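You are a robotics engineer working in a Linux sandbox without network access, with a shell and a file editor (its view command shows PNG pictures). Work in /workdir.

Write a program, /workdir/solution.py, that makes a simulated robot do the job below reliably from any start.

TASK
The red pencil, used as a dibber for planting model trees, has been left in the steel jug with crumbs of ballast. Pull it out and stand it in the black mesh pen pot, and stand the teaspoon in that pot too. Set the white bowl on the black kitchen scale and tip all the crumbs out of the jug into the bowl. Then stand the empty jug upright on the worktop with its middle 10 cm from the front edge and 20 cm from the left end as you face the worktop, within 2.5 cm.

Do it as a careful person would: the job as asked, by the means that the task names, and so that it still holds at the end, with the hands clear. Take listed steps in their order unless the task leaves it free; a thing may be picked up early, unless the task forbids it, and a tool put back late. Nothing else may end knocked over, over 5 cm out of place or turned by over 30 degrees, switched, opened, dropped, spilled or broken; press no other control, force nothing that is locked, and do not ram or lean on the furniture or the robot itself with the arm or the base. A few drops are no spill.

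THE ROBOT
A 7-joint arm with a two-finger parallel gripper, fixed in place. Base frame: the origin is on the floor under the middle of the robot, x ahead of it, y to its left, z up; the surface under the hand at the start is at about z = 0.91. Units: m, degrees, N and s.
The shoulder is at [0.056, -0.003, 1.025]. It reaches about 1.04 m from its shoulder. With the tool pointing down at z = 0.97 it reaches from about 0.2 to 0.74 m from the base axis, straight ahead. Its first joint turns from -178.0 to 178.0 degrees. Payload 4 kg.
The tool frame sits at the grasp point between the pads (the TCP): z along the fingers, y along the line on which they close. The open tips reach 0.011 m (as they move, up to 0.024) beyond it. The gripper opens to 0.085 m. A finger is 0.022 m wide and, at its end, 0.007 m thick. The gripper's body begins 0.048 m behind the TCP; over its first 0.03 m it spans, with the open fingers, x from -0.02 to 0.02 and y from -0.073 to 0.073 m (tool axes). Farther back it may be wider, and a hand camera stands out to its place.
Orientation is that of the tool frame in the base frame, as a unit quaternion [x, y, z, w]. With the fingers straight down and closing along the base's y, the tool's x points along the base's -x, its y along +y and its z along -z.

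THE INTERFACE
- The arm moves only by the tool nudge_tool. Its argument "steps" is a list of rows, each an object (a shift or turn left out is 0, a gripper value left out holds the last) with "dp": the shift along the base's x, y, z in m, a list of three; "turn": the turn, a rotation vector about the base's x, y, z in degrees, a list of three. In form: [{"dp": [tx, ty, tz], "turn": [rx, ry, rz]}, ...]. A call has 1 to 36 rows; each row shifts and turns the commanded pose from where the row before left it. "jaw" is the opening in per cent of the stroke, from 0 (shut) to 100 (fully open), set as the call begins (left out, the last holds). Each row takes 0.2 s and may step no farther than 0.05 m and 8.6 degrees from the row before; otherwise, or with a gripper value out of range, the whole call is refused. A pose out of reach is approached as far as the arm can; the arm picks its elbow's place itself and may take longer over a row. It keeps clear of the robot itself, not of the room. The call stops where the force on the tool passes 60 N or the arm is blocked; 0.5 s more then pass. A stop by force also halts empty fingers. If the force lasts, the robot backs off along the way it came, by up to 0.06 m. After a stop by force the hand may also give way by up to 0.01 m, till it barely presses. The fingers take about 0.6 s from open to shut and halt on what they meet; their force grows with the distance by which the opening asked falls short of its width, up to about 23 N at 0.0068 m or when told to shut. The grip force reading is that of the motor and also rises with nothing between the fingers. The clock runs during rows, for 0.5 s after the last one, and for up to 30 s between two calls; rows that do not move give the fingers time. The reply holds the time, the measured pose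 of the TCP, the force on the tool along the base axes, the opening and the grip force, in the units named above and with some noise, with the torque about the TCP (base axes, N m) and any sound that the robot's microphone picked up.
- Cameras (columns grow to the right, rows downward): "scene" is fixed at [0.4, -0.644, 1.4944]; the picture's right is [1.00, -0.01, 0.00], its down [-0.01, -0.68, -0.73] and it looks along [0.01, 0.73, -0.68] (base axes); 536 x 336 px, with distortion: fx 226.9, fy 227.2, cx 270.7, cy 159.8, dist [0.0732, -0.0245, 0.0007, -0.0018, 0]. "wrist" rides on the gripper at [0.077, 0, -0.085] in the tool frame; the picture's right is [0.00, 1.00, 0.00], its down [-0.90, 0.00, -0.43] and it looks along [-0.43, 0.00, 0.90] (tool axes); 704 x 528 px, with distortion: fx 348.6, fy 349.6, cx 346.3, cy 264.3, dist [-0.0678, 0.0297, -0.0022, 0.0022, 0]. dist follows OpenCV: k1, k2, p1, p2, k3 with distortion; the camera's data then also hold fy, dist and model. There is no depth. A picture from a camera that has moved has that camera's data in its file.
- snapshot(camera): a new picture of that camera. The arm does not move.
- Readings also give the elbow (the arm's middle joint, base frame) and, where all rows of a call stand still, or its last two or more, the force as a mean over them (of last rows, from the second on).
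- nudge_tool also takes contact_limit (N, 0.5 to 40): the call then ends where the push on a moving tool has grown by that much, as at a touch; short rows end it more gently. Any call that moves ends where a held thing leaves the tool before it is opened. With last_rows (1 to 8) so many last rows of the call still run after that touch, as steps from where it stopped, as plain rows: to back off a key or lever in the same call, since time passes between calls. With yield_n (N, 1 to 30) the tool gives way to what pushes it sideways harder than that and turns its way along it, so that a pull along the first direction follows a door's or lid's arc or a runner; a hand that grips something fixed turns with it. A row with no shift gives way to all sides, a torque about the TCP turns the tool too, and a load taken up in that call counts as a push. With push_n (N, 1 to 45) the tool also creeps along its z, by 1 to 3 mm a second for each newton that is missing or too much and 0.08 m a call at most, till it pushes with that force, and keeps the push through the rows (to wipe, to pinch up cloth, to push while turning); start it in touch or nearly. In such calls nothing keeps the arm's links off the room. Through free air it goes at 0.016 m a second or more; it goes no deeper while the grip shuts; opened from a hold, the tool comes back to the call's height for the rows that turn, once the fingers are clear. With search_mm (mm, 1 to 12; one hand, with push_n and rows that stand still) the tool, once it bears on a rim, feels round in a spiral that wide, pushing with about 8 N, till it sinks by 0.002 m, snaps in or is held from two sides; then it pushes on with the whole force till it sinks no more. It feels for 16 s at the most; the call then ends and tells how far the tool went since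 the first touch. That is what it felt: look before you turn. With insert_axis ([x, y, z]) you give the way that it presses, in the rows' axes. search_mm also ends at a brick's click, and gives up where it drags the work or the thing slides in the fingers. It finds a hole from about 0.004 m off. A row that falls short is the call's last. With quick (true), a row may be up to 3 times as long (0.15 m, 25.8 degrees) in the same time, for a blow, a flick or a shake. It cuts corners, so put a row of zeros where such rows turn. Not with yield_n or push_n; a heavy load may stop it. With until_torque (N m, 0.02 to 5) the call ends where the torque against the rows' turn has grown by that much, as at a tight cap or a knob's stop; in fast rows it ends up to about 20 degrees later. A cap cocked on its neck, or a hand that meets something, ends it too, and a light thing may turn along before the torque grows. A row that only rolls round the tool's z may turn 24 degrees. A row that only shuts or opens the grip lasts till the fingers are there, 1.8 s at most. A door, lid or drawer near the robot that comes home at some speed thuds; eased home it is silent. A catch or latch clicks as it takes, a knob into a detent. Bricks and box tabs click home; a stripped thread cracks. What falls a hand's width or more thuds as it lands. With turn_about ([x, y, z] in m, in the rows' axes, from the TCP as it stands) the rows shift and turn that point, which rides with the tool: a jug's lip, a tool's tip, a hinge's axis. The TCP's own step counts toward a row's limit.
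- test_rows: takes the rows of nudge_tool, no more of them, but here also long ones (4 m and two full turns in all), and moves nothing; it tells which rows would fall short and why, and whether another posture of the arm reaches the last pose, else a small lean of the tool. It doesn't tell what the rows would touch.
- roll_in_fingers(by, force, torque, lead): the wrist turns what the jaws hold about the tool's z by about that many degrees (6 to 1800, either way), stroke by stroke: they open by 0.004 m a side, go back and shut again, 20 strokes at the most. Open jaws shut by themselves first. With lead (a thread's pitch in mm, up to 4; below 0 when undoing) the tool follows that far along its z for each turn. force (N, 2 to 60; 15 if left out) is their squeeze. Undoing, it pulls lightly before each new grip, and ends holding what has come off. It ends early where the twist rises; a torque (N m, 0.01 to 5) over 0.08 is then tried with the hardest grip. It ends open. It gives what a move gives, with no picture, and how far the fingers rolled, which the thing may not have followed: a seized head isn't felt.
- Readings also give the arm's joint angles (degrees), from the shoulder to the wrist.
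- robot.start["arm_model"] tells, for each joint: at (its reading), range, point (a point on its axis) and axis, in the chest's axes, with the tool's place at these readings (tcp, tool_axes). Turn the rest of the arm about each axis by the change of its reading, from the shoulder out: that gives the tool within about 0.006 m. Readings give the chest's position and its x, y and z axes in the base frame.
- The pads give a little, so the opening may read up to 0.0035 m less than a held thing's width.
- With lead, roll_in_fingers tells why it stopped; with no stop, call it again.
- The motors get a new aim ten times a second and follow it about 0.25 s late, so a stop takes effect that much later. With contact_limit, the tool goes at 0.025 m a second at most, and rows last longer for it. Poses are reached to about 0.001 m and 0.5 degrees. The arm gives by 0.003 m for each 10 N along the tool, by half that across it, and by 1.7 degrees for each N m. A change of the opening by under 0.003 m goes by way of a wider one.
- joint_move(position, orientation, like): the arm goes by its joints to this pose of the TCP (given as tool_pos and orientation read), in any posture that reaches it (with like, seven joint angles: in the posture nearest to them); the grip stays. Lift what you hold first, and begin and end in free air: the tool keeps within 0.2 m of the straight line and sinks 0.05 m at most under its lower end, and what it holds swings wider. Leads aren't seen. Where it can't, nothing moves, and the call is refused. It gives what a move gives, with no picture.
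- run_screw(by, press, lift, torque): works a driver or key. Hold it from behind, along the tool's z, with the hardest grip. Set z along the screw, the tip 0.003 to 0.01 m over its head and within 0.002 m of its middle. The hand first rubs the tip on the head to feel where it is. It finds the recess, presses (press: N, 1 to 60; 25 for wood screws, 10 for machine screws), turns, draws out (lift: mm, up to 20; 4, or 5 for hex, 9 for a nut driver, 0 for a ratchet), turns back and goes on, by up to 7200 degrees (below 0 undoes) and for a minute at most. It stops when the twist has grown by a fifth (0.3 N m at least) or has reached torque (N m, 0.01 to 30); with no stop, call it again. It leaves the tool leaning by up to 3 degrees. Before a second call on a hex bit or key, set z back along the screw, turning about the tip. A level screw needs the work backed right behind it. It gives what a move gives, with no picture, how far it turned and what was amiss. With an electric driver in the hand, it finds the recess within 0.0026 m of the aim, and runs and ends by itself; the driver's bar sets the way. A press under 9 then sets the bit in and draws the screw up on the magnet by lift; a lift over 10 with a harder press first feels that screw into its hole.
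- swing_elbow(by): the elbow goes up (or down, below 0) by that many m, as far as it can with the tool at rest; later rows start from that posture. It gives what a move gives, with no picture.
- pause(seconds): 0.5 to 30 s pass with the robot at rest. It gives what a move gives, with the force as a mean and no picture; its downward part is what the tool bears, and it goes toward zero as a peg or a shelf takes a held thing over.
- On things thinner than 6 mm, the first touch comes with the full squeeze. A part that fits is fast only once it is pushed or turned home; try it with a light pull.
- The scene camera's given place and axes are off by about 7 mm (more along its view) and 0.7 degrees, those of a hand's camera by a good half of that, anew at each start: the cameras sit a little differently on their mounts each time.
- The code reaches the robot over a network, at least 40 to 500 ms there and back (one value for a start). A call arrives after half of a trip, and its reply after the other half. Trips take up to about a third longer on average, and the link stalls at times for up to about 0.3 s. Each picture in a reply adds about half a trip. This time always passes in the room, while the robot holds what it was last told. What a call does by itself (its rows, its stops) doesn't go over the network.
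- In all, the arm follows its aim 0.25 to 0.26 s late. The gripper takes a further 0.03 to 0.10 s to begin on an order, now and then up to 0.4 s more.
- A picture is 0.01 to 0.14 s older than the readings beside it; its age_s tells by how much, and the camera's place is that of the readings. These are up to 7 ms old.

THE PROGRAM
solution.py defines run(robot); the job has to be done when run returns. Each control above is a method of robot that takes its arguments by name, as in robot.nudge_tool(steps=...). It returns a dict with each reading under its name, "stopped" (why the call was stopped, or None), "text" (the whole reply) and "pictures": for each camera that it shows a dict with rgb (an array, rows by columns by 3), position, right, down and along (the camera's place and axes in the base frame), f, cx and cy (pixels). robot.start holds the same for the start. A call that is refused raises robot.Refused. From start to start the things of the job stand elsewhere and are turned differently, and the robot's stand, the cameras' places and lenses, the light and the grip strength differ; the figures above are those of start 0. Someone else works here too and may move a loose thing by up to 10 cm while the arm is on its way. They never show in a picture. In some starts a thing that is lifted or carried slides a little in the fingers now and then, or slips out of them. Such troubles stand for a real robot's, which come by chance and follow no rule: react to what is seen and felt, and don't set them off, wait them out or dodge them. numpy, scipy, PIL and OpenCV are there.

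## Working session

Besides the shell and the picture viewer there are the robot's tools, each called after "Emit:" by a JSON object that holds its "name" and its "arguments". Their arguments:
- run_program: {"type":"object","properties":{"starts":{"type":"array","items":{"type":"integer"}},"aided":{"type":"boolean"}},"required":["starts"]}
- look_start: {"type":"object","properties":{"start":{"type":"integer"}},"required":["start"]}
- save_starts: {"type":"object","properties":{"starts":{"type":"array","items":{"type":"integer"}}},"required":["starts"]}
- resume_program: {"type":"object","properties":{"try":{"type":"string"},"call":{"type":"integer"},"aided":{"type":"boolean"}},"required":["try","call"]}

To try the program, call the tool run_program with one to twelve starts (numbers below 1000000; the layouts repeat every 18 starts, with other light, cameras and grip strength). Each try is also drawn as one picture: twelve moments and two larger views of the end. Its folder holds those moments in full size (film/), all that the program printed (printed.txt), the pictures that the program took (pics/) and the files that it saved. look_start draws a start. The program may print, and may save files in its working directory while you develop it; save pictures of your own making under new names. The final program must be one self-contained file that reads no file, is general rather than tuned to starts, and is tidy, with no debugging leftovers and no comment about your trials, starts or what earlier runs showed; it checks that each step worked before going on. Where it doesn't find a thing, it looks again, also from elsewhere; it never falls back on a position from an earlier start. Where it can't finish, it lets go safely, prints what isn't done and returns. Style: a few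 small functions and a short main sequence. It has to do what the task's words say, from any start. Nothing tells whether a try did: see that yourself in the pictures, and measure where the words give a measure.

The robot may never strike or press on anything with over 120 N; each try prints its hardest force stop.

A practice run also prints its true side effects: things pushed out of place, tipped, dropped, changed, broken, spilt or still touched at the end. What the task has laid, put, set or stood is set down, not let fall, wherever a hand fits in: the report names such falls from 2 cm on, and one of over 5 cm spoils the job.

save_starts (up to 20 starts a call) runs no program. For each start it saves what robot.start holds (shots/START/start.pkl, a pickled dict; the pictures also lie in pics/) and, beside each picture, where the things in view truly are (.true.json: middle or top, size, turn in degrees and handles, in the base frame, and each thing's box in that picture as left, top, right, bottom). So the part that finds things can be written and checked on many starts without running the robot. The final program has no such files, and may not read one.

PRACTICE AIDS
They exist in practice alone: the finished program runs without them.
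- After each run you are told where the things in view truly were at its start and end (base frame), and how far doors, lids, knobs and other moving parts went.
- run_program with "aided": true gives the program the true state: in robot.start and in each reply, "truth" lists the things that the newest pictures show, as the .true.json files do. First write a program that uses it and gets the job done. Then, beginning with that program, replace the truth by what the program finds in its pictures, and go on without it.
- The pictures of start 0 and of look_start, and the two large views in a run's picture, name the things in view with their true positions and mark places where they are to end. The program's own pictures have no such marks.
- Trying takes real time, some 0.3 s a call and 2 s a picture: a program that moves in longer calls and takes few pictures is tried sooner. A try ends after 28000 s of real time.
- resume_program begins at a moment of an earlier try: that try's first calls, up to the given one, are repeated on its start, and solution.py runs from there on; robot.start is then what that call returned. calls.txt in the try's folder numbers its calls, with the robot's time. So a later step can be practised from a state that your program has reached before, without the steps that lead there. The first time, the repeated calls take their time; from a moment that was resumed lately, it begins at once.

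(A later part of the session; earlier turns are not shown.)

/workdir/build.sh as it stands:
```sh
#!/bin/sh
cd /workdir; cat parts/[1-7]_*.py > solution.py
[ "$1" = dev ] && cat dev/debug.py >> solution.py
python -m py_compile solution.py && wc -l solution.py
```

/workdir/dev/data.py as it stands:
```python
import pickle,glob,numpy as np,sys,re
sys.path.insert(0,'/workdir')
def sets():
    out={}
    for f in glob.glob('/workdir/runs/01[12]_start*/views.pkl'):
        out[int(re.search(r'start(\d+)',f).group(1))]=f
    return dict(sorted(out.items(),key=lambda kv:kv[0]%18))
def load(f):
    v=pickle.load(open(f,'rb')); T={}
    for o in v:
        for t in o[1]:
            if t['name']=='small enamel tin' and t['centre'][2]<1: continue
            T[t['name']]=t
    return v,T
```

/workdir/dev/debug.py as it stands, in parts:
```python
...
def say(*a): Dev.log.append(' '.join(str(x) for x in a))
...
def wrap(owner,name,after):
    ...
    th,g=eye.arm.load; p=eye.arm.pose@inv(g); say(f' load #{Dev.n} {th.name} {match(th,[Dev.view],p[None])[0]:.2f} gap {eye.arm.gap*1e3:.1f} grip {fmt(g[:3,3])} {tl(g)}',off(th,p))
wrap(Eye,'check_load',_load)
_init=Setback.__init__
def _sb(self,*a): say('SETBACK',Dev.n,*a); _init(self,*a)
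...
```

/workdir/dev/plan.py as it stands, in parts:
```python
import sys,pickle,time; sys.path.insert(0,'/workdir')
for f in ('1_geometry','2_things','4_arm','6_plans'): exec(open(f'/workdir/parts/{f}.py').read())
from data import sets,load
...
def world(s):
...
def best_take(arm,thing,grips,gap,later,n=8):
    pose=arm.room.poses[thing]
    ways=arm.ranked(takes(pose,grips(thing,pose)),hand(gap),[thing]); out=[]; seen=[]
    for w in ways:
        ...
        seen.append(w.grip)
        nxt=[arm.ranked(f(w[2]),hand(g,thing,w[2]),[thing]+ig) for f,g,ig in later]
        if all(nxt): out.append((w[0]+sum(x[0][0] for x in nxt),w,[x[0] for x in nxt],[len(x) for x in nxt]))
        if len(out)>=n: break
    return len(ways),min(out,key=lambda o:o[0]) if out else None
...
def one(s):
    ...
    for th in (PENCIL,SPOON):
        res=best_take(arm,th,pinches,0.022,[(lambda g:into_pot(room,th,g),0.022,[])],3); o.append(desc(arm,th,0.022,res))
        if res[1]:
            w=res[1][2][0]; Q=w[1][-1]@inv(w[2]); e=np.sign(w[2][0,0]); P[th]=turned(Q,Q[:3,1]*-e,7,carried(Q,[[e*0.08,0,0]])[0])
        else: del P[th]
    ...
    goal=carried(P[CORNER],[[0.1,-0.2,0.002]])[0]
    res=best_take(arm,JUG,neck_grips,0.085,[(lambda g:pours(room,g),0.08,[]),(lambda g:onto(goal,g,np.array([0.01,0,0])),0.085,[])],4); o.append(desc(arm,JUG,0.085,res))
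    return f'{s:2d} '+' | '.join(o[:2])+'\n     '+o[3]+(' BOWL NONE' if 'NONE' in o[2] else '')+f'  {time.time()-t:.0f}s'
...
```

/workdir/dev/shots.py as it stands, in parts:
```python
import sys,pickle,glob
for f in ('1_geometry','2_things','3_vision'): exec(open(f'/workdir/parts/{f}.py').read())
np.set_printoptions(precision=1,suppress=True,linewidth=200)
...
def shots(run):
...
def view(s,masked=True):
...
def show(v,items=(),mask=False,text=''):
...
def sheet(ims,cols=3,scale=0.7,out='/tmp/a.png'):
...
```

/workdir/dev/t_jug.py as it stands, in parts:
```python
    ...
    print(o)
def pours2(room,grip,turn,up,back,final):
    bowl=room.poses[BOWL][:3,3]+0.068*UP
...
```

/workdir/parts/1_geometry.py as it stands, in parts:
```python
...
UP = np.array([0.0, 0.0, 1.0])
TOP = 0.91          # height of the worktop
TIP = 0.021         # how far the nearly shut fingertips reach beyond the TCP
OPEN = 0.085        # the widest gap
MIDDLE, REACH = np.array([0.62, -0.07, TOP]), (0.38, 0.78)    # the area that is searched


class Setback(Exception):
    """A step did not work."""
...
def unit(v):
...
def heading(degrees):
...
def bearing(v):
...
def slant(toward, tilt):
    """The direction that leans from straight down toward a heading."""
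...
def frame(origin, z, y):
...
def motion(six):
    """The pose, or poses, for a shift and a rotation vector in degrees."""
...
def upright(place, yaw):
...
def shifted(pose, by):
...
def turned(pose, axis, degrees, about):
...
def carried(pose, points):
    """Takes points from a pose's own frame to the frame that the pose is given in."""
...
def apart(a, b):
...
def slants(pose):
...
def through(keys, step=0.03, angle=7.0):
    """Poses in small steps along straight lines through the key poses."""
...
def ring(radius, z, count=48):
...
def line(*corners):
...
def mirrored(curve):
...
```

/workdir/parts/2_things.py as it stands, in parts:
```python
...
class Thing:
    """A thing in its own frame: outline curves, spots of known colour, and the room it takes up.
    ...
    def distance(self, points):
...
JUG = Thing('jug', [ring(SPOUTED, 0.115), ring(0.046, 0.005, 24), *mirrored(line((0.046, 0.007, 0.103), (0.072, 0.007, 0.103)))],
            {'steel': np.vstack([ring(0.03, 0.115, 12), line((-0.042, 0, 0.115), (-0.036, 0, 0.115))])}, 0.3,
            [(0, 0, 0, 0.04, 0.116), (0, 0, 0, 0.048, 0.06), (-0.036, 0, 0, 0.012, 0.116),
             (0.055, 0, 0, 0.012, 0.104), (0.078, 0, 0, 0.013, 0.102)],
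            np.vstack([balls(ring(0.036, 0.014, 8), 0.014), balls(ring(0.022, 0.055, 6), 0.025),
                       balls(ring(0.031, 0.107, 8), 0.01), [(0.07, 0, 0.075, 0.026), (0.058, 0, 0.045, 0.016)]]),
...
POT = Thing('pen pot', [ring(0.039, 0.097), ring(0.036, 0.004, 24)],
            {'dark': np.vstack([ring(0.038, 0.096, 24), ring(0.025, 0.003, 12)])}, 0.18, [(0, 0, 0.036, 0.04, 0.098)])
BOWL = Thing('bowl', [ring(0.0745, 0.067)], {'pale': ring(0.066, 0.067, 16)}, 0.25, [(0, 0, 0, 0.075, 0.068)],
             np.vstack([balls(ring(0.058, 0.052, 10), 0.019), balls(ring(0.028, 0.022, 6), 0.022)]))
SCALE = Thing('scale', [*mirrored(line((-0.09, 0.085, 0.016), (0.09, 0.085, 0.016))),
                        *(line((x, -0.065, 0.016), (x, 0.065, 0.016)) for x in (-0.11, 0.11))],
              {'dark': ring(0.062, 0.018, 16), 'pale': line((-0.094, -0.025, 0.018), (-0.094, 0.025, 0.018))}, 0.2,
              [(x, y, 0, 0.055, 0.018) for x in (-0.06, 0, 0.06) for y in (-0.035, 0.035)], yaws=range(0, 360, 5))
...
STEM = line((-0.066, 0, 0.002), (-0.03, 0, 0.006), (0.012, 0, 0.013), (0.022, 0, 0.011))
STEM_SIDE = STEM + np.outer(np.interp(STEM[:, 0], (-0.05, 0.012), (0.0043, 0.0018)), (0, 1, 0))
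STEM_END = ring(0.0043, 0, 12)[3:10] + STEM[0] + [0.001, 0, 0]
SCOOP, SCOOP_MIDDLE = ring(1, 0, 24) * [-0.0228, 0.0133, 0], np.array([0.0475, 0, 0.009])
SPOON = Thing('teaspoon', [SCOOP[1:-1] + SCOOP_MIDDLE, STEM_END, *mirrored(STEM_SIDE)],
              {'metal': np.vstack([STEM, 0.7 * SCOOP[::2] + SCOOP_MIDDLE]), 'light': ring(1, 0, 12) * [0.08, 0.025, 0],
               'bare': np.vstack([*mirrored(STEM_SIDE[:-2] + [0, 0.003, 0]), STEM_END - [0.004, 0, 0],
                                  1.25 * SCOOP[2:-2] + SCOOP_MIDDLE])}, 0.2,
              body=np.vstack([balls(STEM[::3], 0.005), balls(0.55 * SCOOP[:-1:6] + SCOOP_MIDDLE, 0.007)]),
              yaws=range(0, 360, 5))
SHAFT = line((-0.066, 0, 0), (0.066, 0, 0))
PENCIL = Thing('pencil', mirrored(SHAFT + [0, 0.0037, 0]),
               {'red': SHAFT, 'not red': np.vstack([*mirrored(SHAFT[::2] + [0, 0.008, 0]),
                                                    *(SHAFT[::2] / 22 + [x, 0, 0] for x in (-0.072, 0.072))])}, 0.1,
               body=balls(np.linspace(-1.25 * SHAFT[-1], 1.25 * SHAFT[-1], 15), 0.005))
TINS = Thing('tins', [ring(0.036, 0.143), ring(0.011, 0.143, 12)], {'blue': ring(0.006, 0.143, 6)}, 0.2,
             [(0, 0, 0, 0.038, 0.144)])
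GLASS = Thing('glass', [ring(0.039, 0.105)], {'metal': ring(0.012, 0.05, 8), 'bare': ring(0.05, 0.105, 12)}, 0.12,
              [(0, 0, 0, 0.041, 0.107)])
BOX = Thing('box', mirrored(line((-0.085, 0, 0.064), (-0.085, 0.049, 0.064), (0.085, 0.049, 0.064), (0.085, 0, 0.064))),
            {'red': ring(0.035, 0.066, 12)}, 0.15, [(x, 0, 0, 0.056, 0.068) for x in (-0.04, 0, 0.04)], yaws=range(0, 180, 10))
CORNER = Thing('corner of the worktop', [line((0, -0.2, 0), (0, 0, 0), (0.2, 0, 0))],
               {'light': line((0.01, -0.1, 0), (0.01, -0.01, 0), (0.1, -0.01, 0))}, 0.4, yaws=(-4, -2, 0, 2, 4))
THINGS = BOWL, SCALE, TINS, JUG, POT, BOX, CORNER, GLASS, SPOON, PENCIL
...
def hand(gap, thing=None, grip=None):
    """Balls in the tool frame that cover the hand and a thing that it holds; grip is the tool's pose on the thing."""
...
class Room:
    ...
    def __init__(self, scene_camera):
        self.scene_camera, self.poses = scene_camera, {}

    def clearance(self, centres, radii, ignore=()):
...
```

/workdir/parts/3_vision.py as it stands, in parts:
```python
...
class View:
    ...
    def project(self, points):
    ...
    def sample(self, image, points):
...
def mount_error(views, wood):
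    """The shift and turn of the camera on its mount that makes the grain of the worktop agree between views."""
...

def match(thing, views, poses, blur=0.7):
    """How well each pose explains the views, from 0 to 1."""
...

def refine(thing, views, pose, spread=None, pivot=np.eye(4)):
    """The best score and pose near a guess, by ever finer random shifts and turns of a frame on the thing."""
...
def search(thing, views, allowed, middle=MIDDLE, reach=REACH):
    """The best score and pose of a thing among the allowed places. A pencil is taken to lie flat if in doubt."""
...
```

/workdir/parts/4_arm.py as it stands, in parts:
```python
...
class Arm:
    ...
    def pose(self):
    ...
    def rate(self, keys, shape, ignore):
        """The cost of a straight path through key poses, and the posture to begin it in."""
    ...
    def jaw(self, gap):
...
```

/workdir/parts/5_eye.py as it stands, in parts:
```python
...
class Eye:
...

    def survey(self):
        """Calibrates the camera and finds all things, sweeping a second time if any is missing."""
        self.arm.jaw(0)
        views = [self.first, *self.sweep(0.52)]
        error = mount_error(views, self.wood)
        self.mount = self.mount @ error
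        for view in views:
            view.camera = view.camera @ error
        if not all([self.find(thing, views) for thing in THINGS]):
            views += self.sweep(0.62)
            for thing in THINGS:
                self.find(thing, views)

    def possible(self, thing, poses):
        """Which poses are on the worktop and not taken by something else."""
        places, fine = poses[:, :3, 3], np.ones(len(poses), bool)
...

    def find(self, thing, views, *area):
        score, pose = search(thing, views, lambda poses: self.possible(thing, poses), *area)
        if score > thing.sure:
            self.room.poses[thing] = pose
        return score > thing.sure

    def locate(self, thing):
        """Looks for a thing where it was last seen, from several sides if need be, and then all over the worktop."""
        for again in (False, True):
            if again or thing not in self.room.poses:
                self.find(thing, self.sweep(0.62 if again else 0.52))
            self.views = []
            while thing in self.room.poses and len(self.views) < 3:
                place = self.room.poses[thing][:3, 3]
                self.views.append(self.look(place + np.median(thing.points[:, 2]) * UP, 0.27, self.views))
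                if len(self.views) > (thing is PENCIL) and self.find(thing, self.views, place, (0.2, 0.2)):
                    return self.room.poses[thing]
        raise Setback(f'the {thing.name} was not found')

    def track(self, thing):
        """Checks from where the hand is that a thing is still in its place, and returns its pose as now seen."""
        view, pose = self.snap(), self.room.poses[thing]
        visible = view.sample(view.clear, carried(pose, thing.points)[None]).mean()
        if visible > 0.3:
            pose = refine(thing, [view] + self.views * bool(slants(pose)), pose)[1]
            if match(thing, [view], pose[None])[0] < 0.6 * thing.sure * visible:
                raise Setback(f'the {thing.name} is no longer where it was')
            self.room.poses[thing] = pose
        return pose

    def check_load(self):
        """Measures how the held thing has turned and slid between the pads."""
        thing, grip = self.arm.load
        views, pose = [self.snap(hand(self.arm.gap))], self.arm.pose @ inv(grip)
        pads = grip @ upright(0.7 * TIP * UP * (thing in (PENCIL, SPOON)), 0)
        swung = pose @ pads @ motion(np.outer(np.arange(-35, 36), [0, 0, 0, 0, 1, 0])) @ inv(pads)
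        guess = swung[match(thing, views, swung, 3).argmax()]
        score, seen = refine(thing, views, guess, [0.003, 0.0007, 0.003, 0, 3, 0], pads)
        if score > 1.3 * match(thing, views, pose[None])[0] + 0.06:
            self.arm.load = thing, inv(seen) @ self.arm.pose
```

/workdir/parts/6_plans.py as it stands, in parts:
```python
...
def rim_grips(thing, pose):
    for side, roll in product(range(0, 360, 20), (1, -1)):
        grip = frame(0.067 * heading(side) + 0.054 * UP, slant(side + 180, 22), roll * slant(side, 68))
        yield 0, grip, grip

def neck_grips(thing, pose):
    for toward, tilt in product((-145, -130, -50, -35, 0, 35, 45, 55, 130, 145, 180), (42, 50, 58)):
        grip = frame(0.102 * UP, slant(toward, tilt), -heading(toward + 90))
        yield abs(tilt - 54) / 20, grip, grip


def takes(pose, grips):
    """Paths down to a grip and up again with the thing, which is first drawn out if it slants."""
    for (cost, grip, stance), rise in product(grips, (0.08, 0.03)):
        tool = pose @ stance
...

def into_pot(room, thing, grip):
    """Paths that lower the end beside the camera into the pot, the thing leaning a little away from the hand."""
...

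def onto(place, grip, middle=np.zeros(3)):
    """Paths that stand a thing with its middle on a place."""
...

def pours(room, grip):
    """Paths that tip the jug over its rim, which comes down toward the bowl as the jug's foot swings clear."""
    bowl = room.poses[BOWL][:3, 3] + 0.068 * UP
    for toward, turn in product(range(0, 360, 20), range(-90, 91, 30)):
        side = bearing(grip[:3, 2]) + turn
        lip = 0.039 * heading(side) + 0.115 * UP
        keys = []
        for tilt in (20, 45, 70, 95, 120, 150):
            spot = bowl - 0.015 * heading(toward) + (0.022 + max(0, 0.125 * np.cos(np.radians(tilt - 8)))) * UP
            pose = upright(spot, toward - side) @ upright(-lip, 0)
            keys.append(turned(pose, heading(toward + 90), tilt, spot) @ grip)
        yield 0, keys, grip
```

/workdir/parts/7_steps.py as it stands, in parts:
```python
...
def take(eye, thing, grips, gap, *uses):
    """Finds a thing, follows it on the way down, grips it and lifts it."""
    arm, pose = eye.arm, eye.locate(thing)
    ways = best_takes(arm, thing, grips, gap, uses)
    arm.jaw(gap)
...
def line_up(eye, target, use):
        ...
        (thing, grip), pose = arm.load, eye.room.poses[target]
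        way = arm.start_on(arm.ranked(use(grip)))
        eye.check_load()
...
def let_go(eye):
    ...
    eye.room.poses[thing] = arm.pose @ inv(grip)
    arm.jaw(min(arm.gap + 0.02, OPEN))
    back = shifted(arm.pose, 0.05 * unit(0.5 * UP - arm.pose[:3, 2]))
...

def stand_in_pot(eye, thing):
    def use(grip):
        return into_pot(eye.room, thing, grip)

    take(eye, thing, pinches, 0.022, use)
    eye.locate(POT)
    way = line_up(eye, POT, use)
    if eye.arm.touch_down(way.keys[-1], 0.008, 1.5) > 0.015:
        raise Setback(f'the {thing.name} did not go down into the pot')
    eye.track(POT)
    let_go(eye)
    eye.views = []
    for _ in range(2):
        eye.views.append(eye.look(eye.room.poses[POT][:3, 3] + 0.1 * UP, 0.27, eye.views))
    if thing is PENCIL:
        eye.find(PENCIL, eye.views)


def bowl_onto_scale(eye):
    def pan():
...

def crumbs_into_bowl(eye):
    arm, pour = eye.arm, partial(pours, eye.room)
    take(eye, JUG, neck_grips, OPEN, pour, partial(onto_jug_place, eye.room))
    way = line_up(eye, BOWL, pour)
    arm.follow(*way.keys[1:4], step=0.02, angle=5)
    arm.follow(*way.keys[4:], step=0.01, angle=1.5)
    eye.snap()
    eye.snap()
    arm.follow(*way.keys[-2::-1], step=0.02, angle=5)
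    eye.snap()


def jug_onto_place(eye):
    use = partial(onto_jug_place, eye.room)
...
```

View /tmp/a.png

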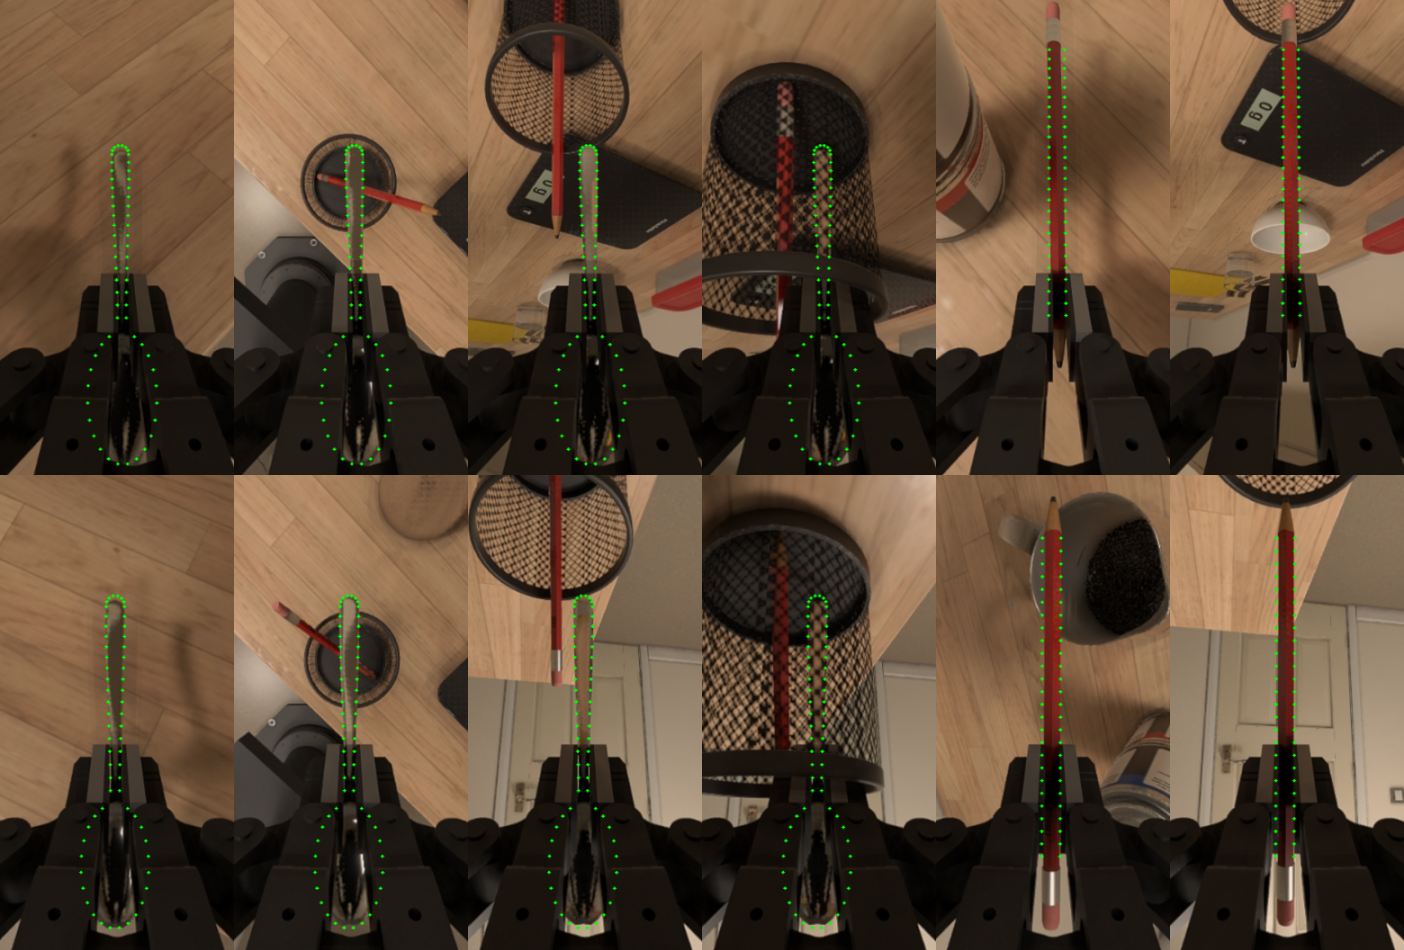

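```bash
cd /workdir/dev && export OMP_NUM_THREADS=1 && cat > t_pot.py <<'E'
from shots import *
import copy,time
def in_pot(pot,thing):
    poses=[]
    for end, foot, rest in product((1,-1), ring(0.031, 0.008, 24)[1:], ring(0.034, 0.097, 48)[1:]):
        if norm((foot-rest)[:2])>0.03:
            across=np.cross(UP,foot-rest); pose=frame(foot,np.cross(foot-rest,across),end*across)
            poses.append(pot@shifted(pose,-pose[:3,:3]@thing.body[np.argmax(end*thing.body[:,0]),:3]))
    return np.array(poses)
ims=[]
bare=copy.copy(SPOON); bare.spots={'not red':STEM,'light':STEM}
for run in sys.argv[1:]:
  S=shots(run); K=sorted(S)
  after=[K[i+1:i+3] for i in range(len(K)-2) if S[K[i]]['load'] and S[K[i]]['load'][0] in('pencil','teaspoon') and not S[K[i+1]]['load']]
  for ns in after:
    V=[view(S[n]) for n in ns]; pot=refine(POT,V,S[ns[0]]['poses']['pen pot'])[1]; T=S[ns[0]]['truth']; it=[]; o=''
    for th,m in ((PENCIL,PENCIL),(SPOON,bare)):
        t=time.time(); P=in_pot(pot,th); sc=match(m,V,P,2); s,p=max((refine(m,V,P[i],[0.002,0.002,0.002,10,2,2]) for i in np.argsort(-sc)[:3]),key=lambda o:o[0]); it.append(carried(p,th.points))
        tr=T.get(th.name); o+=f" | {th.name} {sc.max():.2f} {s:.2f} {(p[:3,3]-tr['centre'])*1e3 if tr else ''} {time.time()-t:.1f}s"
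    print(run,ns,o)
    for v in V:
        c=np.int32(v.project(pot[:3,3][None]+0.07*UP)[0]); im=np.pad(show(v,it),((200,200),(200,200),(0,0))); ims.append(im[c[1]+80:c[1]+320,c[0]+80:c[0]+320])
sheet(ims,4,1.4)
E
python t_pot.py 016_start4 016_start6
```

```text
016_start4 [68, 72]  | pencil 0.42 0.69 [ 0.3 -1.   3.2] 0.6s | teaspoon 0.07 0.10 [ 12.1 595.1  43.1] 0.5s
016_start4 [115, 119]  | pencil 0.38 0.65 [-0.9 -1.   4.2] 0.6s | teaspoon 0.21 0.44 [ 1.9 -6.5 -3.1] 0.5s
016_start6 [64, 68]  | pencil 0.40 0.63 [-1.2 -2.3 -0.2] 0.9s | teaspoon 0.09 0.19 [ 23.1 728.5  53.3] 0.5s
016_start6 [108, 112]  | pencil 0.19 0.52 [-0.1  0.   4.4] 0.6s | teaspoon 0.11 0.18 [-0.7  7.5 -1.4] 0.5s
```

View /tmp/a.png

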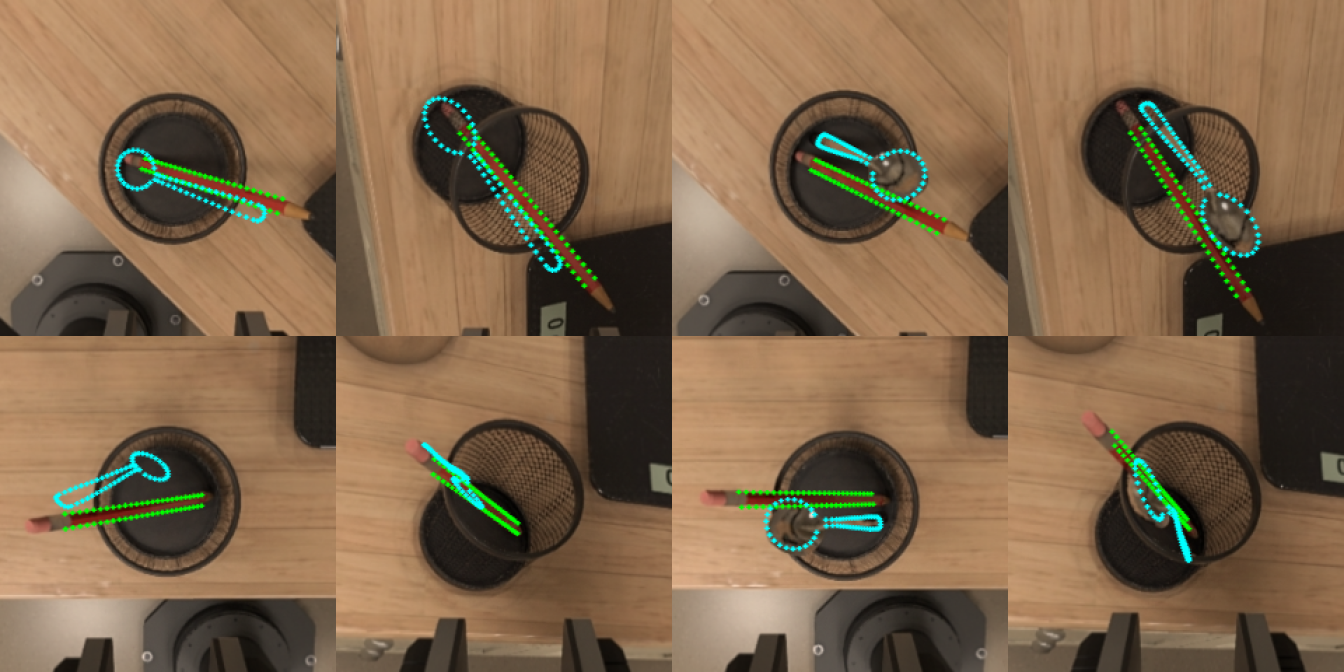

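```bash
cd /workdir/dev && export OMP_NUM_THREADS=1 && python t_jug.py; sed -n 1,75p ../runs/016_start6/log.txt | grep -E "search|SETB" | cut -c1-130
```

```text
58:  0:3/0/2 20:3/2/2 35:3/6/2 45:3/7/-2 55:2/7/-5 65:-2/7/-6 115:-4/7/-4 125:-1/7/-4 135:3/7/-1 145:3/7/2 160:3/7/2 180:3/7/2
66:  0:3/0/1 20:3/3/3 35:3/5/2 45:3/6/-2 55:2/6/-5 65:-2/6/-5 115:-5/6/-8 125:-2/6/-8 135:0/6/-5 145:3/4/1 160:3/4/3 180:3/4/2
74:  0:3/-2/0 20:3/0/4 35:3/5/2 45:3/6/-2 55:2/6/-4 65:-2/6/-4 115:-7/6/-13 125:-6/6/-13 135:-1/4/-10 145:3/-3/-3 160:3/-3/-2 180:3/-3/-9
82:  0:3/-1/1 20:3/2/4 35:3/6/2 45:3/7/-2 55:2/7/-4 65:-2/7/-3 115:-7/7/-17 125:-6/7/-17 135:-1/4/-13 145:3/-5/-9 160:3/-6/-8 180:3/-6/-19
90:  0:3/0/2 20:3/2/4 35:3/7/2 45:3/8/-2 55:2/8/-4 65:-2/8/-3 115:-7/8/-21 125:-5/8/-22 135:-1/3/-17 145:3/-6/-15 160:3/-5/-12 180:3/-7/-26
 search bowl n6 0.52 [668 -228 910] err[2.8 -0.7 0.0] yaw 0/90 slope 0 tilt 0/0 z[0.91, 0.978]
 search scale n6 0.60 [550 -0.1 910] 
 search tins n6 0.58 [570 397 910] 
 search jug n6 0.43 [579 243 910] err[0.3 -1.0 0.0] yaw -42/-40 slope 0 tilt 0/0 z[0.91, 1.026]
 search pen pot n6 0.43 [400 173 910] err[-0.7 -1.2 0.0] yaw 0/57 slope 0 tilt 0/0 z[0.91, 1.008]
 search box n6 0.57 [819 -100 910] 
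 search corner of the worktop n6 0.55 [329 549 910] 
 search glass n6 0.34 [639 -499 910] 
 search teaspoon n6 0.36 [389 -522 910] err[0.5 0.5 0.0] yaw -153/-154 slope 0 tilt 0/0 z[0.91, 0.924]
 search pencil n6 0.72 [574 285 1032] err[-0.7 -4.6 -0.8] yaw -94/-95 slope 21 tilt 21/22 z[1.001, 1.065]
 search pencil n2 0.76 [574 285 1033] err[-1.2 -5.1 0.2] yaw -95/-95 slope 18 tilt 18/22 z[1.001, 1.065]
 search pen pot n1 0.20 [401 174 910] err[0.4 -0.2 0.0] yaw 0/57 slope 0 tilt 0/0 z[0.91, 1.008]
 search pencil n2 0.67 [399 183 976] err[0.1 -6.3 -8.6] yaw -81/-81 slope 54 tilt 54/61 z[0.912, 1.059]
 search teaspoon n1 0.34 [389 -523 910] err[-0.1 0.0 0.0] yaw -154/-154 slope 0 tilt 0/0 z[0.91, 0.924]
 search pen pot n1 0.21 [400 173 910] err[-1.2 -0.8 0.0] yaw 0/57 slope 0 tilt 0/0 z[0.91, 1.008]
 search bowl n1 0.45 [666 -227 910] err[1.0 -0.2 0.0] yaw 0/90 slope 0 tilt 0/0 z[0.91, 0.978]
 search scale n1 0.12 [548 0.2 910] err[-0.3 0.2 0.0] yaw -0/-90 slope 0 tilt 0/0 z[0.91, 0.928]
```

```bash
cd /workdir && python - <<'E'
def sub(p,a,b,cnt=1):
    s=open(p).read(); assert s.count(a)>=1,(p,a); open(p,'w').write(s.replace(a,b) if cnt==0 else s.replace(a,b,cnt))
G,T,V,A,E,P,S=[f'parts/{n}.py' for n in ('1_geometry','2_things','3_vision','4_arm','5_eye','6_plans','7_steps')]
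sub(G,"OPEN = 0.085        # the widest gap\n","OPEN = 0.085        # the widest gap\nRELEASE = 0.016     # how much wider the fingers go to let go\n")
sub(T,"SHAFT = line(","HELD_SPOON = Thing('teaspoon', [SCOOP[1:-1] + SCOOP_MIDDLE, STEM_END, STEM_END, *mirrored(STEM_SIDE)], {}, 0)\nSHAFT = line(")
sub(T,'''        self.scene_camera, self.poses = scene_camera, {}
''','''        self.scene_camera, self.poses, self.potted = scene_camera, {}, []

    def update(self, thing, pose):
        for content in self.potted * (thing is POT):
            self.poses[content] = shifted(self.poses[content], (pose - self.poses[POT])[:3, 3])
        self.poses[thing] = pose
''')
s=open(E).read()
a=s.index("    def survey(self):"); b=s.index("    def possible(")
s=s[:a]+'''    def survey(self):
        """Calibrates the camera and finds all things, sweeping a second time if any is missing."""
        self.arm.jaw(0)
        views = [self.first, *self.sweep(0.52)]
        error = mount_error(views, self.wood)
        self.mount = self.mount @ error
        for view in views:
            view.camera = view.camera @ error
        if not all([self.find(thing, views) for thing in THINGS]):
            views += self.sweep(0.62)
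            for thing in THINGS:
                if not self.find(thing, views) and thing not in (TINS, BOX, GLASS):
                    raise Setback(f'the {thing.name} was not found')

'''+s[b:]
a=s.index("    def find(self"); 
s=s[:a]+'''    def find(self, thing, views, *area):
        score, pose = search(thing, views, lambda poses: self.possible(thing, poses), *area)
        if score > thing.sure:
            self.room.update(thing, pose)
        return score > thing.sure

    def notice_moves(self):
        """Finds again those things that the latest views do not show where they were."""
        for thing, pose in list(self.room.poses.items()):
            if thing not in (CORNER, *self.room.potted) and pose[2, 3] < TOP + 0.01 and visible(thing, self.views, pose) > 0.5:
                if match(thing, self.views, pose[None], 2)[0] < 0.3 * thing.sure:
                    self.find(thing, self.views, pose[:3, 3], (0.2, 0.2))

    def locate(self, thing, least=1):
        """Looks for a thing where it was last seen, from several sides if need be, and then all over the worktop."""
        for again in (False, True):
            if again or thing not in self.room.poses:
                self.find(thing, self.sweep(0.62 if again else 0.52))
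            self.views = []
            while thing in self.room.poses and len(self.views) < 3:
                place = self.room.poses[thing][:3, 3]
                self.views.append(self.look(place + np.median(thing.points[:, 2]) * UP, 0.27, self.views))
                if len(self.views) >= least and self.find(thing, self.views, place, (0.2, 0.2)):
                    self.notice_moves()
                    return self.room.poses[thing]
        raise Setback(f'the {thing.name} was not found')

    def track(self, thing):
        """Checks from where the hand is that a thing is still in its place, and returns its pose as now seen."""
        views, pose = [self.snap()], self.room.poses[thing]
        part = visible(thing, views, pose)
        if part > 0.3:
            pose = refine(thing, views + self.views * bool(slants(pose)), pose)[1]
            if match(thing, views, pose[None])[0] < 0.6 * thing.sure * part:
                raise Setback(f'the {thing.name} is no longer where it was')
            self.room.update(thing, pose)
        return pose

    def check_load(self):
        """Measures how the held thing has swung between the pads, and how far the jug has slid. Returns the view."""
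        thing, grip = self.arm.load
        views, pose = [self.snap(hand(self.arm.gap))], self.arm.pose @ inv(grip)
        pads = grip @ upright(0.7 * TIP * UP * (thing in (PENCIL, SPOON)), 0)
        slides = np.linspace(-0.012, 0.012, 13) if thing is JUG else [0]
        slips = np.array(list(product(slides, [0], slides, [0], range(-60, 61, 2), [0])))
        poses = pose @ pads @ motion(slips) @ inv(pads)
        scores = match(HELD_SPOON if thing is SPOON else thing, views, poses, 2.5)
        scores /= 1 + norm(slips / [0.03, 1, 0.03, 1, 90, 1], axis=1) ** 2
        if scores.max() > 1.3 * scores[len(scores) // 2] + 0.03:
            self.arm.load = thing, inv(poses[scores.argmax()]) @ self.arm.pose
        return views[0]
'''
open(E,'w').write(s)
sub(V,"def match(thing","""def visible(thing, views, pose):
    return np.max([view.sample(view.clear, carried(pose, thing.points)[None]) for view in views], 0).mean()


def match(thing""")
s=open(V).read()
s=s.rstrip('\n')+'''


def holds_crumbs(view, pose):
    """Whether the jug's floor is much darker than its wall."""
    def brightness(points):
        points = carried(pose, points)[None]
        return view.sample(view.rgb, points)[..., 1][view.sample(view.clear, points) > 0.5]

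    floor = brightness(np.vstack([ring(radius, 0.005) for radius in (0.01, 0.02, 0.03)]))
    return np.sum(floor < 0.55 * np.median(brightness(ring(0.042, 0.06)))) > 0.15 * len(floor)


'''
open(V,'w').write(s)
sub(P,"0.067 * heading(side)","0.07 * heading(side)")
s=open(P).read()
a=s.index("def neck_grips"); b=s.index("def takes")
s=s[:a]+'''def neck_grips(thing, pose):
    """Grips round the top of the jug that leave room for its handle and spout."""
    for toward, tilt in product((0, 20, 35, 45, 145, 160, 180, -160, -145, -45, -35, -20), (50, 58, 66, 74)):
        if tilt < 70 or 0 < abs(toward) < 90:
            grip = frame(0.102 * UP, slant(toward, tilt), -heading(toward + 90))
            yield abs(tilt - 66) / 20, grip, grip


'''+s[b:]
a=s.index("def into_pot"); b=s.index("def onto(")
s=s[:a]+'''def leaning(thing, grip, place, toward, lean):
    """The pose of a pencil or spoon that stands on the end beside the camera and leans toward a heading."""
    end = np.sign(grip[0, 0])
    pose = frame(place, -slant(toward, 90 - lean), -end * heading(toward + 90))
    return pose @ upright(-thing.body[np.argmax(end * thing.body[:, 0]), :3], 0)


def into_pot(room, thing, grip):
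    """Paths that lower a thing into the pot, leaning a little away from the hand."""
    pot, spots = room.poses[POT][:3, 3], [(0, 0, 14), (-0.015, 0, 22)]
    if thing is SPOON:
        spots += [(0.016, 0, 5), (0, 0.015, 10), (0, -0.015, 10)]
    for toward, (ahead, aside, lean), short in product(range(0, 360, 20), spots, (0, 0.006, 0.012)):
        place = pot + ahead * heading(toward) + aside * heading(toward + 90) + (0.008 + short) * UP
        tool = leaning(thing, grip, place, toward, lean) @ grip
        crowding = heading(toward) @ unit(room.poses[JUG][:3, 3] - pot)
        yield 0.4 * crowding + 20 * np.hypot(ahead, aside) + 80 * short, [shifted(tool, (0.125 - short) * UP), tool], grip


'''+s[b:]
a=s.index("def pours")
s=s[:a]+'''def pours(room, grip):
    """Paths that tip the jug over its rim, which comes down toward the bowl as the jug's foot swings clear.

    They tip it sideways, because the pads bear little twist.
    """
    bowl = room.poses[BOWL][:3, 3] + 0.068 * UP
    for toward, turn, back in product(range(0, 360, 15), (60, 75, 90, -60, -75, -90), (0, 0.015)):
        side = bearing(grip[:3, 2]) + turn
        lip, keys = 0.039 * heading(side) + 0.115 * UP, []
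        for tilt in (5, 45, 70, 95, 120, 140):
            rise = 0.022 + back + max(0, 0.125 * np.cos(np.radians(tilt - 8)))
            spot = bowl - 0.015 * heading(toward) - back * heading(toward - turn) + rise * UP
            keys.append(turned(upright(spot, toward - side) @ upright(-lip, 0), heading(toward + 90), tilt, spot) @ grip)
        yield 6 * np.cos(np.radians(turn)) ** 2 + 20 * back, keys, grip


'''
open(P,'w').write(s)
sub(S,"    arm, pose = eye.arm, eye.locate(thing)\n","    arm, pose = eye.arm, eye.locate(thing, 1 + (thing is PENCIL))\n")
sub(S,"way = arm.start_on(arm.ranked(use(grip)))","way = arm.start_on(arm.ranked(use(grip), hand(arm.gap + RELEASE, thing, grip)))")
sub(S,"arm.jaw(min(arm.gap + 0.02, OPEN))","arm.jaw(min(arm.gap + RELEASE, OPEN))")
s=open(S).read()
a=s.index("def stand_in_pot"); b=s.index("def bowl_onto_scale")
s=s[:a]+'''def stand_in_pot(eye, thing):
    room, use = eye.room, partial(into_pot, eye.room, thing)
    take(eye, thing, pinches, 0.022, use)
    eye.locate(POT)
    way = line_up(eye, POT, use)
    if eye.arm.touch_down(way.keys[-1], 0, 1.5) > 0.02:
        raise Setback(f'the {thing.name} did not go down into the pot')
    let_go(eye)
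    pot, toward = eye.locate(POT, 2), bearing(way.keys[-1][:3, 2])
    room.poses[thing] = leaning(thing, way.grip, pot[:3, 3] - 0.03 * heading(toward) + 0.008 * UP, toward, 34)
    if eye.find(thing, eye.views, pot[:3, 3], (0.25, 0.25)) and not (slants(room.poses[thing]) and apart(room.poses[thing], pot) < 0.04):
        raise Setback(f'the {thing.name} is not in the pot')
    room.potted.append(thing)


'''+s[b:]
a=s.index("def crumbs_into_bowl"); b=s.index("def jug_onto_place")
s=s[:a]+'''def crumbs_into_bowl(eye):
    arm, pour = eye.arm, partial(pours, eye.room)
    take(eye, JUG, neck_grips, OPEN, pour, partial(onto_jug_place, eye.room))
    way = line_up(eye, BOWL, pour)
    arm.follow(*way.keys[1:4], step=0.02, angle=5)
    arm.follow(*way.keys[4:], step=0.01, angle=1.5)
    arm.note(arm.robot.pause(seconds=3))
    arm.follow(*way.keys[-2::-1], step=0.02, angle=5)
    if holds_crumbs(eye.check_load(), arm.pose @ inv(arm.load[1])):
        raise Setback('crumbs are left in the jug')


'''+s[b:]
open(S,'w').write(s)
sub('dev/debug.py',"wrap(Eye,'check_load',_load)","wrap(Eye,'check_load',_load)\nwrap(G,'holds_crumbs',lambda r,dt,*a:say(' crumbs',r))")
E
cd dev && export OMP_NUM_THREADS=1 && sed -i 's/if len(out)>=n: break/if len(out)>=n: break/; s/hand(gap),\[thing\]); out=\[\]/hand(gap),[thing],30); out=[]/; s/hand(g,thing,w\[2\]),\[thing\]+ig)/hand(g,thing,w[2]),[thing]+ig,1)/' plan.py && python - <<'E'
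s=open('plan.py').read()
s=s.replace("w=res[1][2][0]; Q=w[1][-1]@inv(w[2]); e=np.sign(w[2][0,0]); P[th]=turned(Q,Q[:3,1]*-e,7,carried(Q,[[e*0.08,0,0]])[0])","w=res[1][2][0]; tw=bearing(w.keys[-1][:3,2]); P[th]=leaning(th,w.grip,P[POT][:3,3]-0.03*heading(tw)+0.008*UP,tw,34)")
s=s.replace("(lambda g:pours(room,g),0.08,[])","(lambda g:pours(room,g),0.094,[])").replace(",0.022,[])],3)",",0.022,[])],4)")
open('plan.py','w').write(s)
E
time python plan.py
```

```text
 0 pen n58 c0.8 f24 x55 g180/35 t49/35 r8 > n23 c1.3 -60/41 | tea n38 c1.2 f24 x-42 g0/45 t-18/45 r8 > n2 c5.8 60/40
     jug n30 c0.7 f54 x18 g20/66 t-20/66 r8 > n23 c2.5 -57/99 turn75 n10 c0.8 -20/66  8s
 1 pen n63 c0.8 f24 x55 g180/35 t49/35 r8 > n31 c1.4 100/41 | tea n43 c0.9 f24 x-42 g0/35 t-85/35 r8 > n7 c3.2 0/50
     jug n29 c0.9 f29 x18 g20/66 t-20/66 r8 > n22 c2.5 57/99 turn-75 n4 c0.9 -40/66  11s
 2 pen n70 c1.3 f14 x42 g180/25 t49/25 r8 > n24 c1.4 80/51 | tea n39 c0.8 f24 x-42 g0/35 t-103/35 r8 > n10 c2.7 -20/50
     jug n26 c1.2 f12 x19 g0/66 t-40/66 r8 > n14 c2.6 87/99 turn-75 n7 c0.9 -20/66  9s
 3 pen n34 c2.2 f5 x42 g180/15 t49/15 r8 > n21 c1.2 100/61 | tea n38 c1.8 f24 x10 g180/35 t24/35 r8 > n15 c4.7 120/45
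     jug n47 c0.8 f48 x19 g0/66 t-40/66 r8 > n16 c2.6 87/99 turn-75 n6 c0.9 -20/66  9s
 4 pen n60 c0.8 f24 x55 g180/35 t49/35 r8 > n28 c1.3 100/41 | tea n53 c2.5 f24 x10 g180/45 t-43/45 r8 > n24 c3.7 0/40
     jug n30 c0.8 f52 x18 g20/66 t-20/66 r8 > n25 c2.6 33/99 turn75 n9 c0.9 -20/66  11s
 5 pen n73 c0.8 f22 x55 g180/35 t49/35 r8 > n23 c1.4 100/41 | tea n14 c2.8 f24 x10 g180/45 t-112/45 r8 > n25 c4.8 100/35
     jug n32 c0.8 f50 x18 g20/66 t-20/66 r8 > n23 c2.5 57/99 turn-75 n8 c0.9 -40/66  9s
 6 pen n51 c1.9 f25 x-28 g0/25 t-21/28 r8 > n22 c1.3 100/51 | tea n52 c1.9 f24 x10 g180/35 t26/35 r8 > n17 c4.9 100/45
     jug n36 c0.8 f48 x-16 g145/66 t105/66 r8 > n13 c2.6 87/99 turn-75 n8 c0.9 -15/66  10s
 7 pen n70 c0.8 f23 x55 g180/35 t49/35 r8 > n27 c1.3 100/41 | tea n41 c1.5 f24 x-42 g0/45 t-32/45 r8 > n5 c3.0 0/40
     jug n31 c0.8 f32 x19 g0/66 t-40/66 r8 > n32 c2.6 33/99 turn75 n9 c0.9 -20/66  8s
 8 pen n7 c2.9 f4 x28 g180/15 t49/15 r8 > n29 c1.4 100/61 | tea n40 c0.9 f24 x-42 g0/35 t-22/35 r8 > n10 c3.0 0/50
     jug n28 c1.1 f12 x19 g0/66 t-40/66 r8 > n34 c2.6 72/99 turn-75 n5 c0.8 -20/66  9s
 9 pen n46 c2.1 f18 x-28 g0/25 t-31/29 r8 > n22 c1.3 -60/51 | tea n6 c2.4 f24 x-42 g0/45 t8/45 r8 > n2 c5.9 60/40
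     jug n45 c0.9 f46 x-16 g145/66 t105/66 r8 > n12 c2.6 87/99 turn-75 n10 c0.9 -15/66  9s
10 pen n20 c2.3 f5 x-68 g0/35 t43/29 r8 > n35 c1.5 -40/41 | tea n53 c1.1 f13 x-42 g0/35 t-100/35 r8 > n4 c2.8 60/50
     jug n31 c0.9 f59 x-16 g145/66 t105/66 r8 > n28 c2.6 33/99 turn75 n11 c0.9 -35/66  10s
11 pen n67 c0.9 f18 x55 g180/35 t49/35 r8 > n30 c1.4 -60/41 | tea n34 c2.0 f24 x10 g180/45 t-70/45 r8 > n27 c3.6 40/40
     jug n29 c0.9 f27 x18 g20/66 t-20/66 r8 > n16 c2.7 57/99 turn-75 n10 c0.9 -40/66  9s
12 pen n116 c1.9 f8 x28 g180/35 t74/54 r8 > n20 c1.1 -80/41 | tea n42 c2.0 f21 x10 g180/25 t-77/25 r8 > n7 c4.7 -80/55
     jug n26 c0.8 f68 x-16 g145/66 t105/66 r8 > n16 c2.6 87/99 turn-75 n10 c0.9 -15/66  10s
13 pen n74 c1.1 f17 x68 g180/35 t49/35 r8 > n34 c1.5 80/41 | tea n38 c0.8 f24 x-42 g0/35 t-120/35 r8 > n7 c2.7 -20/50
     jug n28 c0.8 f29 x19 g0/66 t-40/66 r8 > n28 c2.6 33/99 turn75 n9 c0.9 -20/66  8s
14 pen n65 c1.0 f19 x55 g180/25 t49/25 r8 > n26 c1.5 80/51 | tea n42 c1.8 f24 x10 g180/35 t-117/35 r8 > n23 c3.4 -20/50
     jug n20 c0.9 f21 x18 g20/66 t-20/66 r8 > n22 c2.6 33/99 turn75 n8 c0.9 -20/66  9s
15 pen n32 c2.2 f7 x28 g180/15 t49/15 r8 > n16 c1.0 -100/61 | tea n48 NONE
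     jug n40 c0.7 f46 x19 g0/66 t-40/66 r8 > n18 c2.5 57/99 turn-75 n8 c0.9 -20/66  10s
16 pen n76 c0.9 f23 x55 g180/35 t49/35 r8 > n28 c1.3 100/41 | tea n41 c1.0 f24 x-42 g0/45 t-113/45 r8 > n5 c2.9 0/40
     jug n37 c0.9 f38 x18 g20/66 t-20/66 r8 > n9 c2.6 87/99 turn-75 n6 c0.9 -20/66  11s
17 pen n63 c1.9 f18 x-42 g0/15 t18/18 r8 > n21 c1.3 -60/61 | tea n50 c1.9 f24 x10 g180/35 t-125/35 r8 > n15 c4.8 -60/45
     jug n46 c0.9 f49 x-16 g145/66 t105/66 r8 > n18 c2.5 57/99 turn-75 n10 c0.9 -35/66  11s
real	1m29.125s
user	2m48.852s
sys	0m0.244s
```

```bash
cd /workdir && ./build.sh dev && cd dev && export OMP_NUM_THREADS=1 && cat > t_15.py <<'E'
from plan import *
from collections import Counter
for s in map(int,sys.argv[1:]):
    arm,room=world(s); P=room.poses; th=PENCIL
    res=best_take(arm,th,pinches,0.022,[(lambda g:into_pot(room,th,g),0.022,[])],4)
    w=res[1][2][0]; tw=bearing(w.keys[-1][:3,2]); P[th]=leaning(th,w.grip,P[POT][:3,3]-0.03*heading(tw)+0.008*UP,tw,34)
    print(s,{t.name:(p[:2,3]*1e3) for t,p in P.items() if t in (POT,JUG,TINS,SCALE,BOWL,SPOON)},'pencil toward',tw,'spoon yaw',bearing(P[SPOON][:3,0]))
    ways=arm.ranked(takes(P[SPOON],pinches(SPOON,P[SPOON])),hand(0.022),[SPOON],30); seen=[]
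    for w in ways:
        if any(np.allclose(w.grip,g) for g in seen): continue
        seen.append(w.grip); sh=hand(0.022,SPOON,w.grip); C=Counter()
        for c,keys,g in into_pot(room,SPOON,w.grip):
            path=through(keys); cen=carried(path,sh[:,:3]); bad=[]
            for t,p in P.items():
                if t is not SPOON and t is not CORNER:
                    d=(t.distance(carried(inv(p),cen))-sh[:,3]).min(0)
                    if d.min()<0: bad.append(t.name[:6]+('H' if d.argmin()<len(hand(0)) else 'S'))
            C['+'.join(bad) or ('ok' if arm.rate(keys,sh,[SPOON])[0]<20 else 'ik')]+=1
        print(f' c{w.cost:.1f} x{carried(w.grip,[TIP*UP])[0,0]*1e3:.0f} g{np.degrees(np.arccos(-w.grip[2,2])):.0f}',dict(C.most_common(7)),'ok',C['ok'],'ik',C['ik'])
E
python t_15.py 15 0
```

```text
1034 solution.py
15 {'scale': array([548., -50.]), 'tins': array([570., 348.]), 'pen pot': array([ 371., -109.]), 'bowl': array([ 531., -392.]), 'jug': array([596., 145.]), 'teaspoon': array([ 360., -262.])} pencil toward -100.0 spoon yaw 86.0
 c1.3 x-42 g25 {'pencilS': 215, 'pencilH': 35, 'ik': 20} ok 0 ik 20
 c1.4 x-42 g15 {'pencilS': 181, 'pencilH': 71, 'ik': 18} ok 0 ik 18
 c1.6 x-42 g5 {'pencilS': 157, 'pencilH': 97, 'ik': 16} ok 0 ik 16
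 c1.6 x-42 g35 {'pencilS': 246, 'ik': 20, 'pencilH': 4} ok 0 ik 20
 c2.4 x10 g5 {'pen poH+pencilH': 122, 'pen poH+pencilS': 84, 'scaleH+pen poH+pencilS': 20, 'pen poH': 19, 'scaleH+pen poH': 11, 'scaleH+pen poH+pencilH': 10, 'scaleH+pen poH+jugH+pencilH': 3} ok 0 ik 0
 c2.5 x-42 g45 {'pencilS': 248, 'ik': 22} ok 0 ik 22
 c2.5 x10 g5 {'pen poH+pencilH': 115, 'pen poH+pencilS': 62, 'scaleH+pen poH+pencilS': 32, 'scaleH+pen poH+pencilH': 16, 'pen poH': 14, 'scaleH+pen poH+jugH': 10, 'pen poH+bowlH+pencilH': 8} ok 0 ik 0
 c2.8 x-42 g5 {'pencilS': 81, 'pencilH': 58, 'pen poH+pencilH': 43, 'pen poH+pencilS': 36, 'scaleH+pen poH+pencilS': 11, 'scaleH+pencilS': 11, 'scaleH+pen poH+jugH+pencilS': 7} ok 0 ik 2
0 {'scale': array([598.,  50.]), 'tins': array([620., 448.]), 'pen pot': array([419.,  38.]), 'bowl': array([ 554., -187.]), 'jug': array([732., 263.]), 'teaspoon': array([ 453., -458.])} pencil toward -59.999999999999986 spoon yaw -18.0
 c0.8 x-42 g35 {'pencilS': 246, 'ik': 19, 'pencilH': 4, 'ok': 1} ok 1 ik 19
 c1.0 x-42 g25 {'pencilS': 215, 'pencilH': 35, 'ik': 19, 'ok': 1} ok 1 ik 19
 c1.1 x-42 g15 {'pencilS': 181, 'pencilH': 71, 'ik': 18} ok 0 ik 18
 c1.2 x-42 g45 {'pencilS': 248, 'ik': 20, 'ok': 2} ok 2 ik 20
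 c1.3 x-42 g5 {'pencilS': 157, 'pencilH': 97, 'ik': 16} ok 0 ik 16
 c1.7 x-42 g5 {'pencilS': 88, 'pen poH+pencilS': 47, 'pencilH': 39, 'pen poH+pencilH': 24, 'scaleH+pen poH+pencilH': 15, 'scaleH+pencilH': 12, 'scaleH+pencilS': 11} ok 0 ik 3
```

```bash
cd /workdir && python - <<'E'
p='parts/6_plans.py'; s=open(p).read()
s=s.replace("spots += [(0.016, 0, 5), (0, 0.015, 10), (0, -0.015, 10)]","spots += [(0.02, 0, 5), *((ahead, way * aside, lean) for way in (1, -1)\n                                  for ahead, aside, lean in ((0, 0.015, 10), (-0.003, 0.02, 8), (0.012, 0.014, 5)))]")
open(p,'w').write(s)
E
cd dev && export OMP_NUM_THREADS=1 && python plan.py 15 0 9 3 5 12 | grep -v "^  " | cut -d'|' -f2; cd .. && ./build.sh dev
```

```text
 tea n48 c1.3 f24 x-42 g0/25 t86/25 r8 > n24 c4.2 -60/60
 tea n38 c0.8 f24 x-42 g0/35 t-18/35 r8 > n33 c3.3 -100/50
 tea n6 c2.4 f24 x-42 g0/45 t8/45 r8 > n40 c3.2 80/40
 tea n38 c2.0 f24 x10 g180/45 t24/45 r8 > n30 c3.9 120/40
 tea n14 c2.9 f25 x10 g180/35 t-100/38 r8 > n21 c3.9 100/50
 tea n42 c2.6 f6 x10 g180/35 t-77/35 r8 > n21 c4.1 -80/50
1035 solution.py
```

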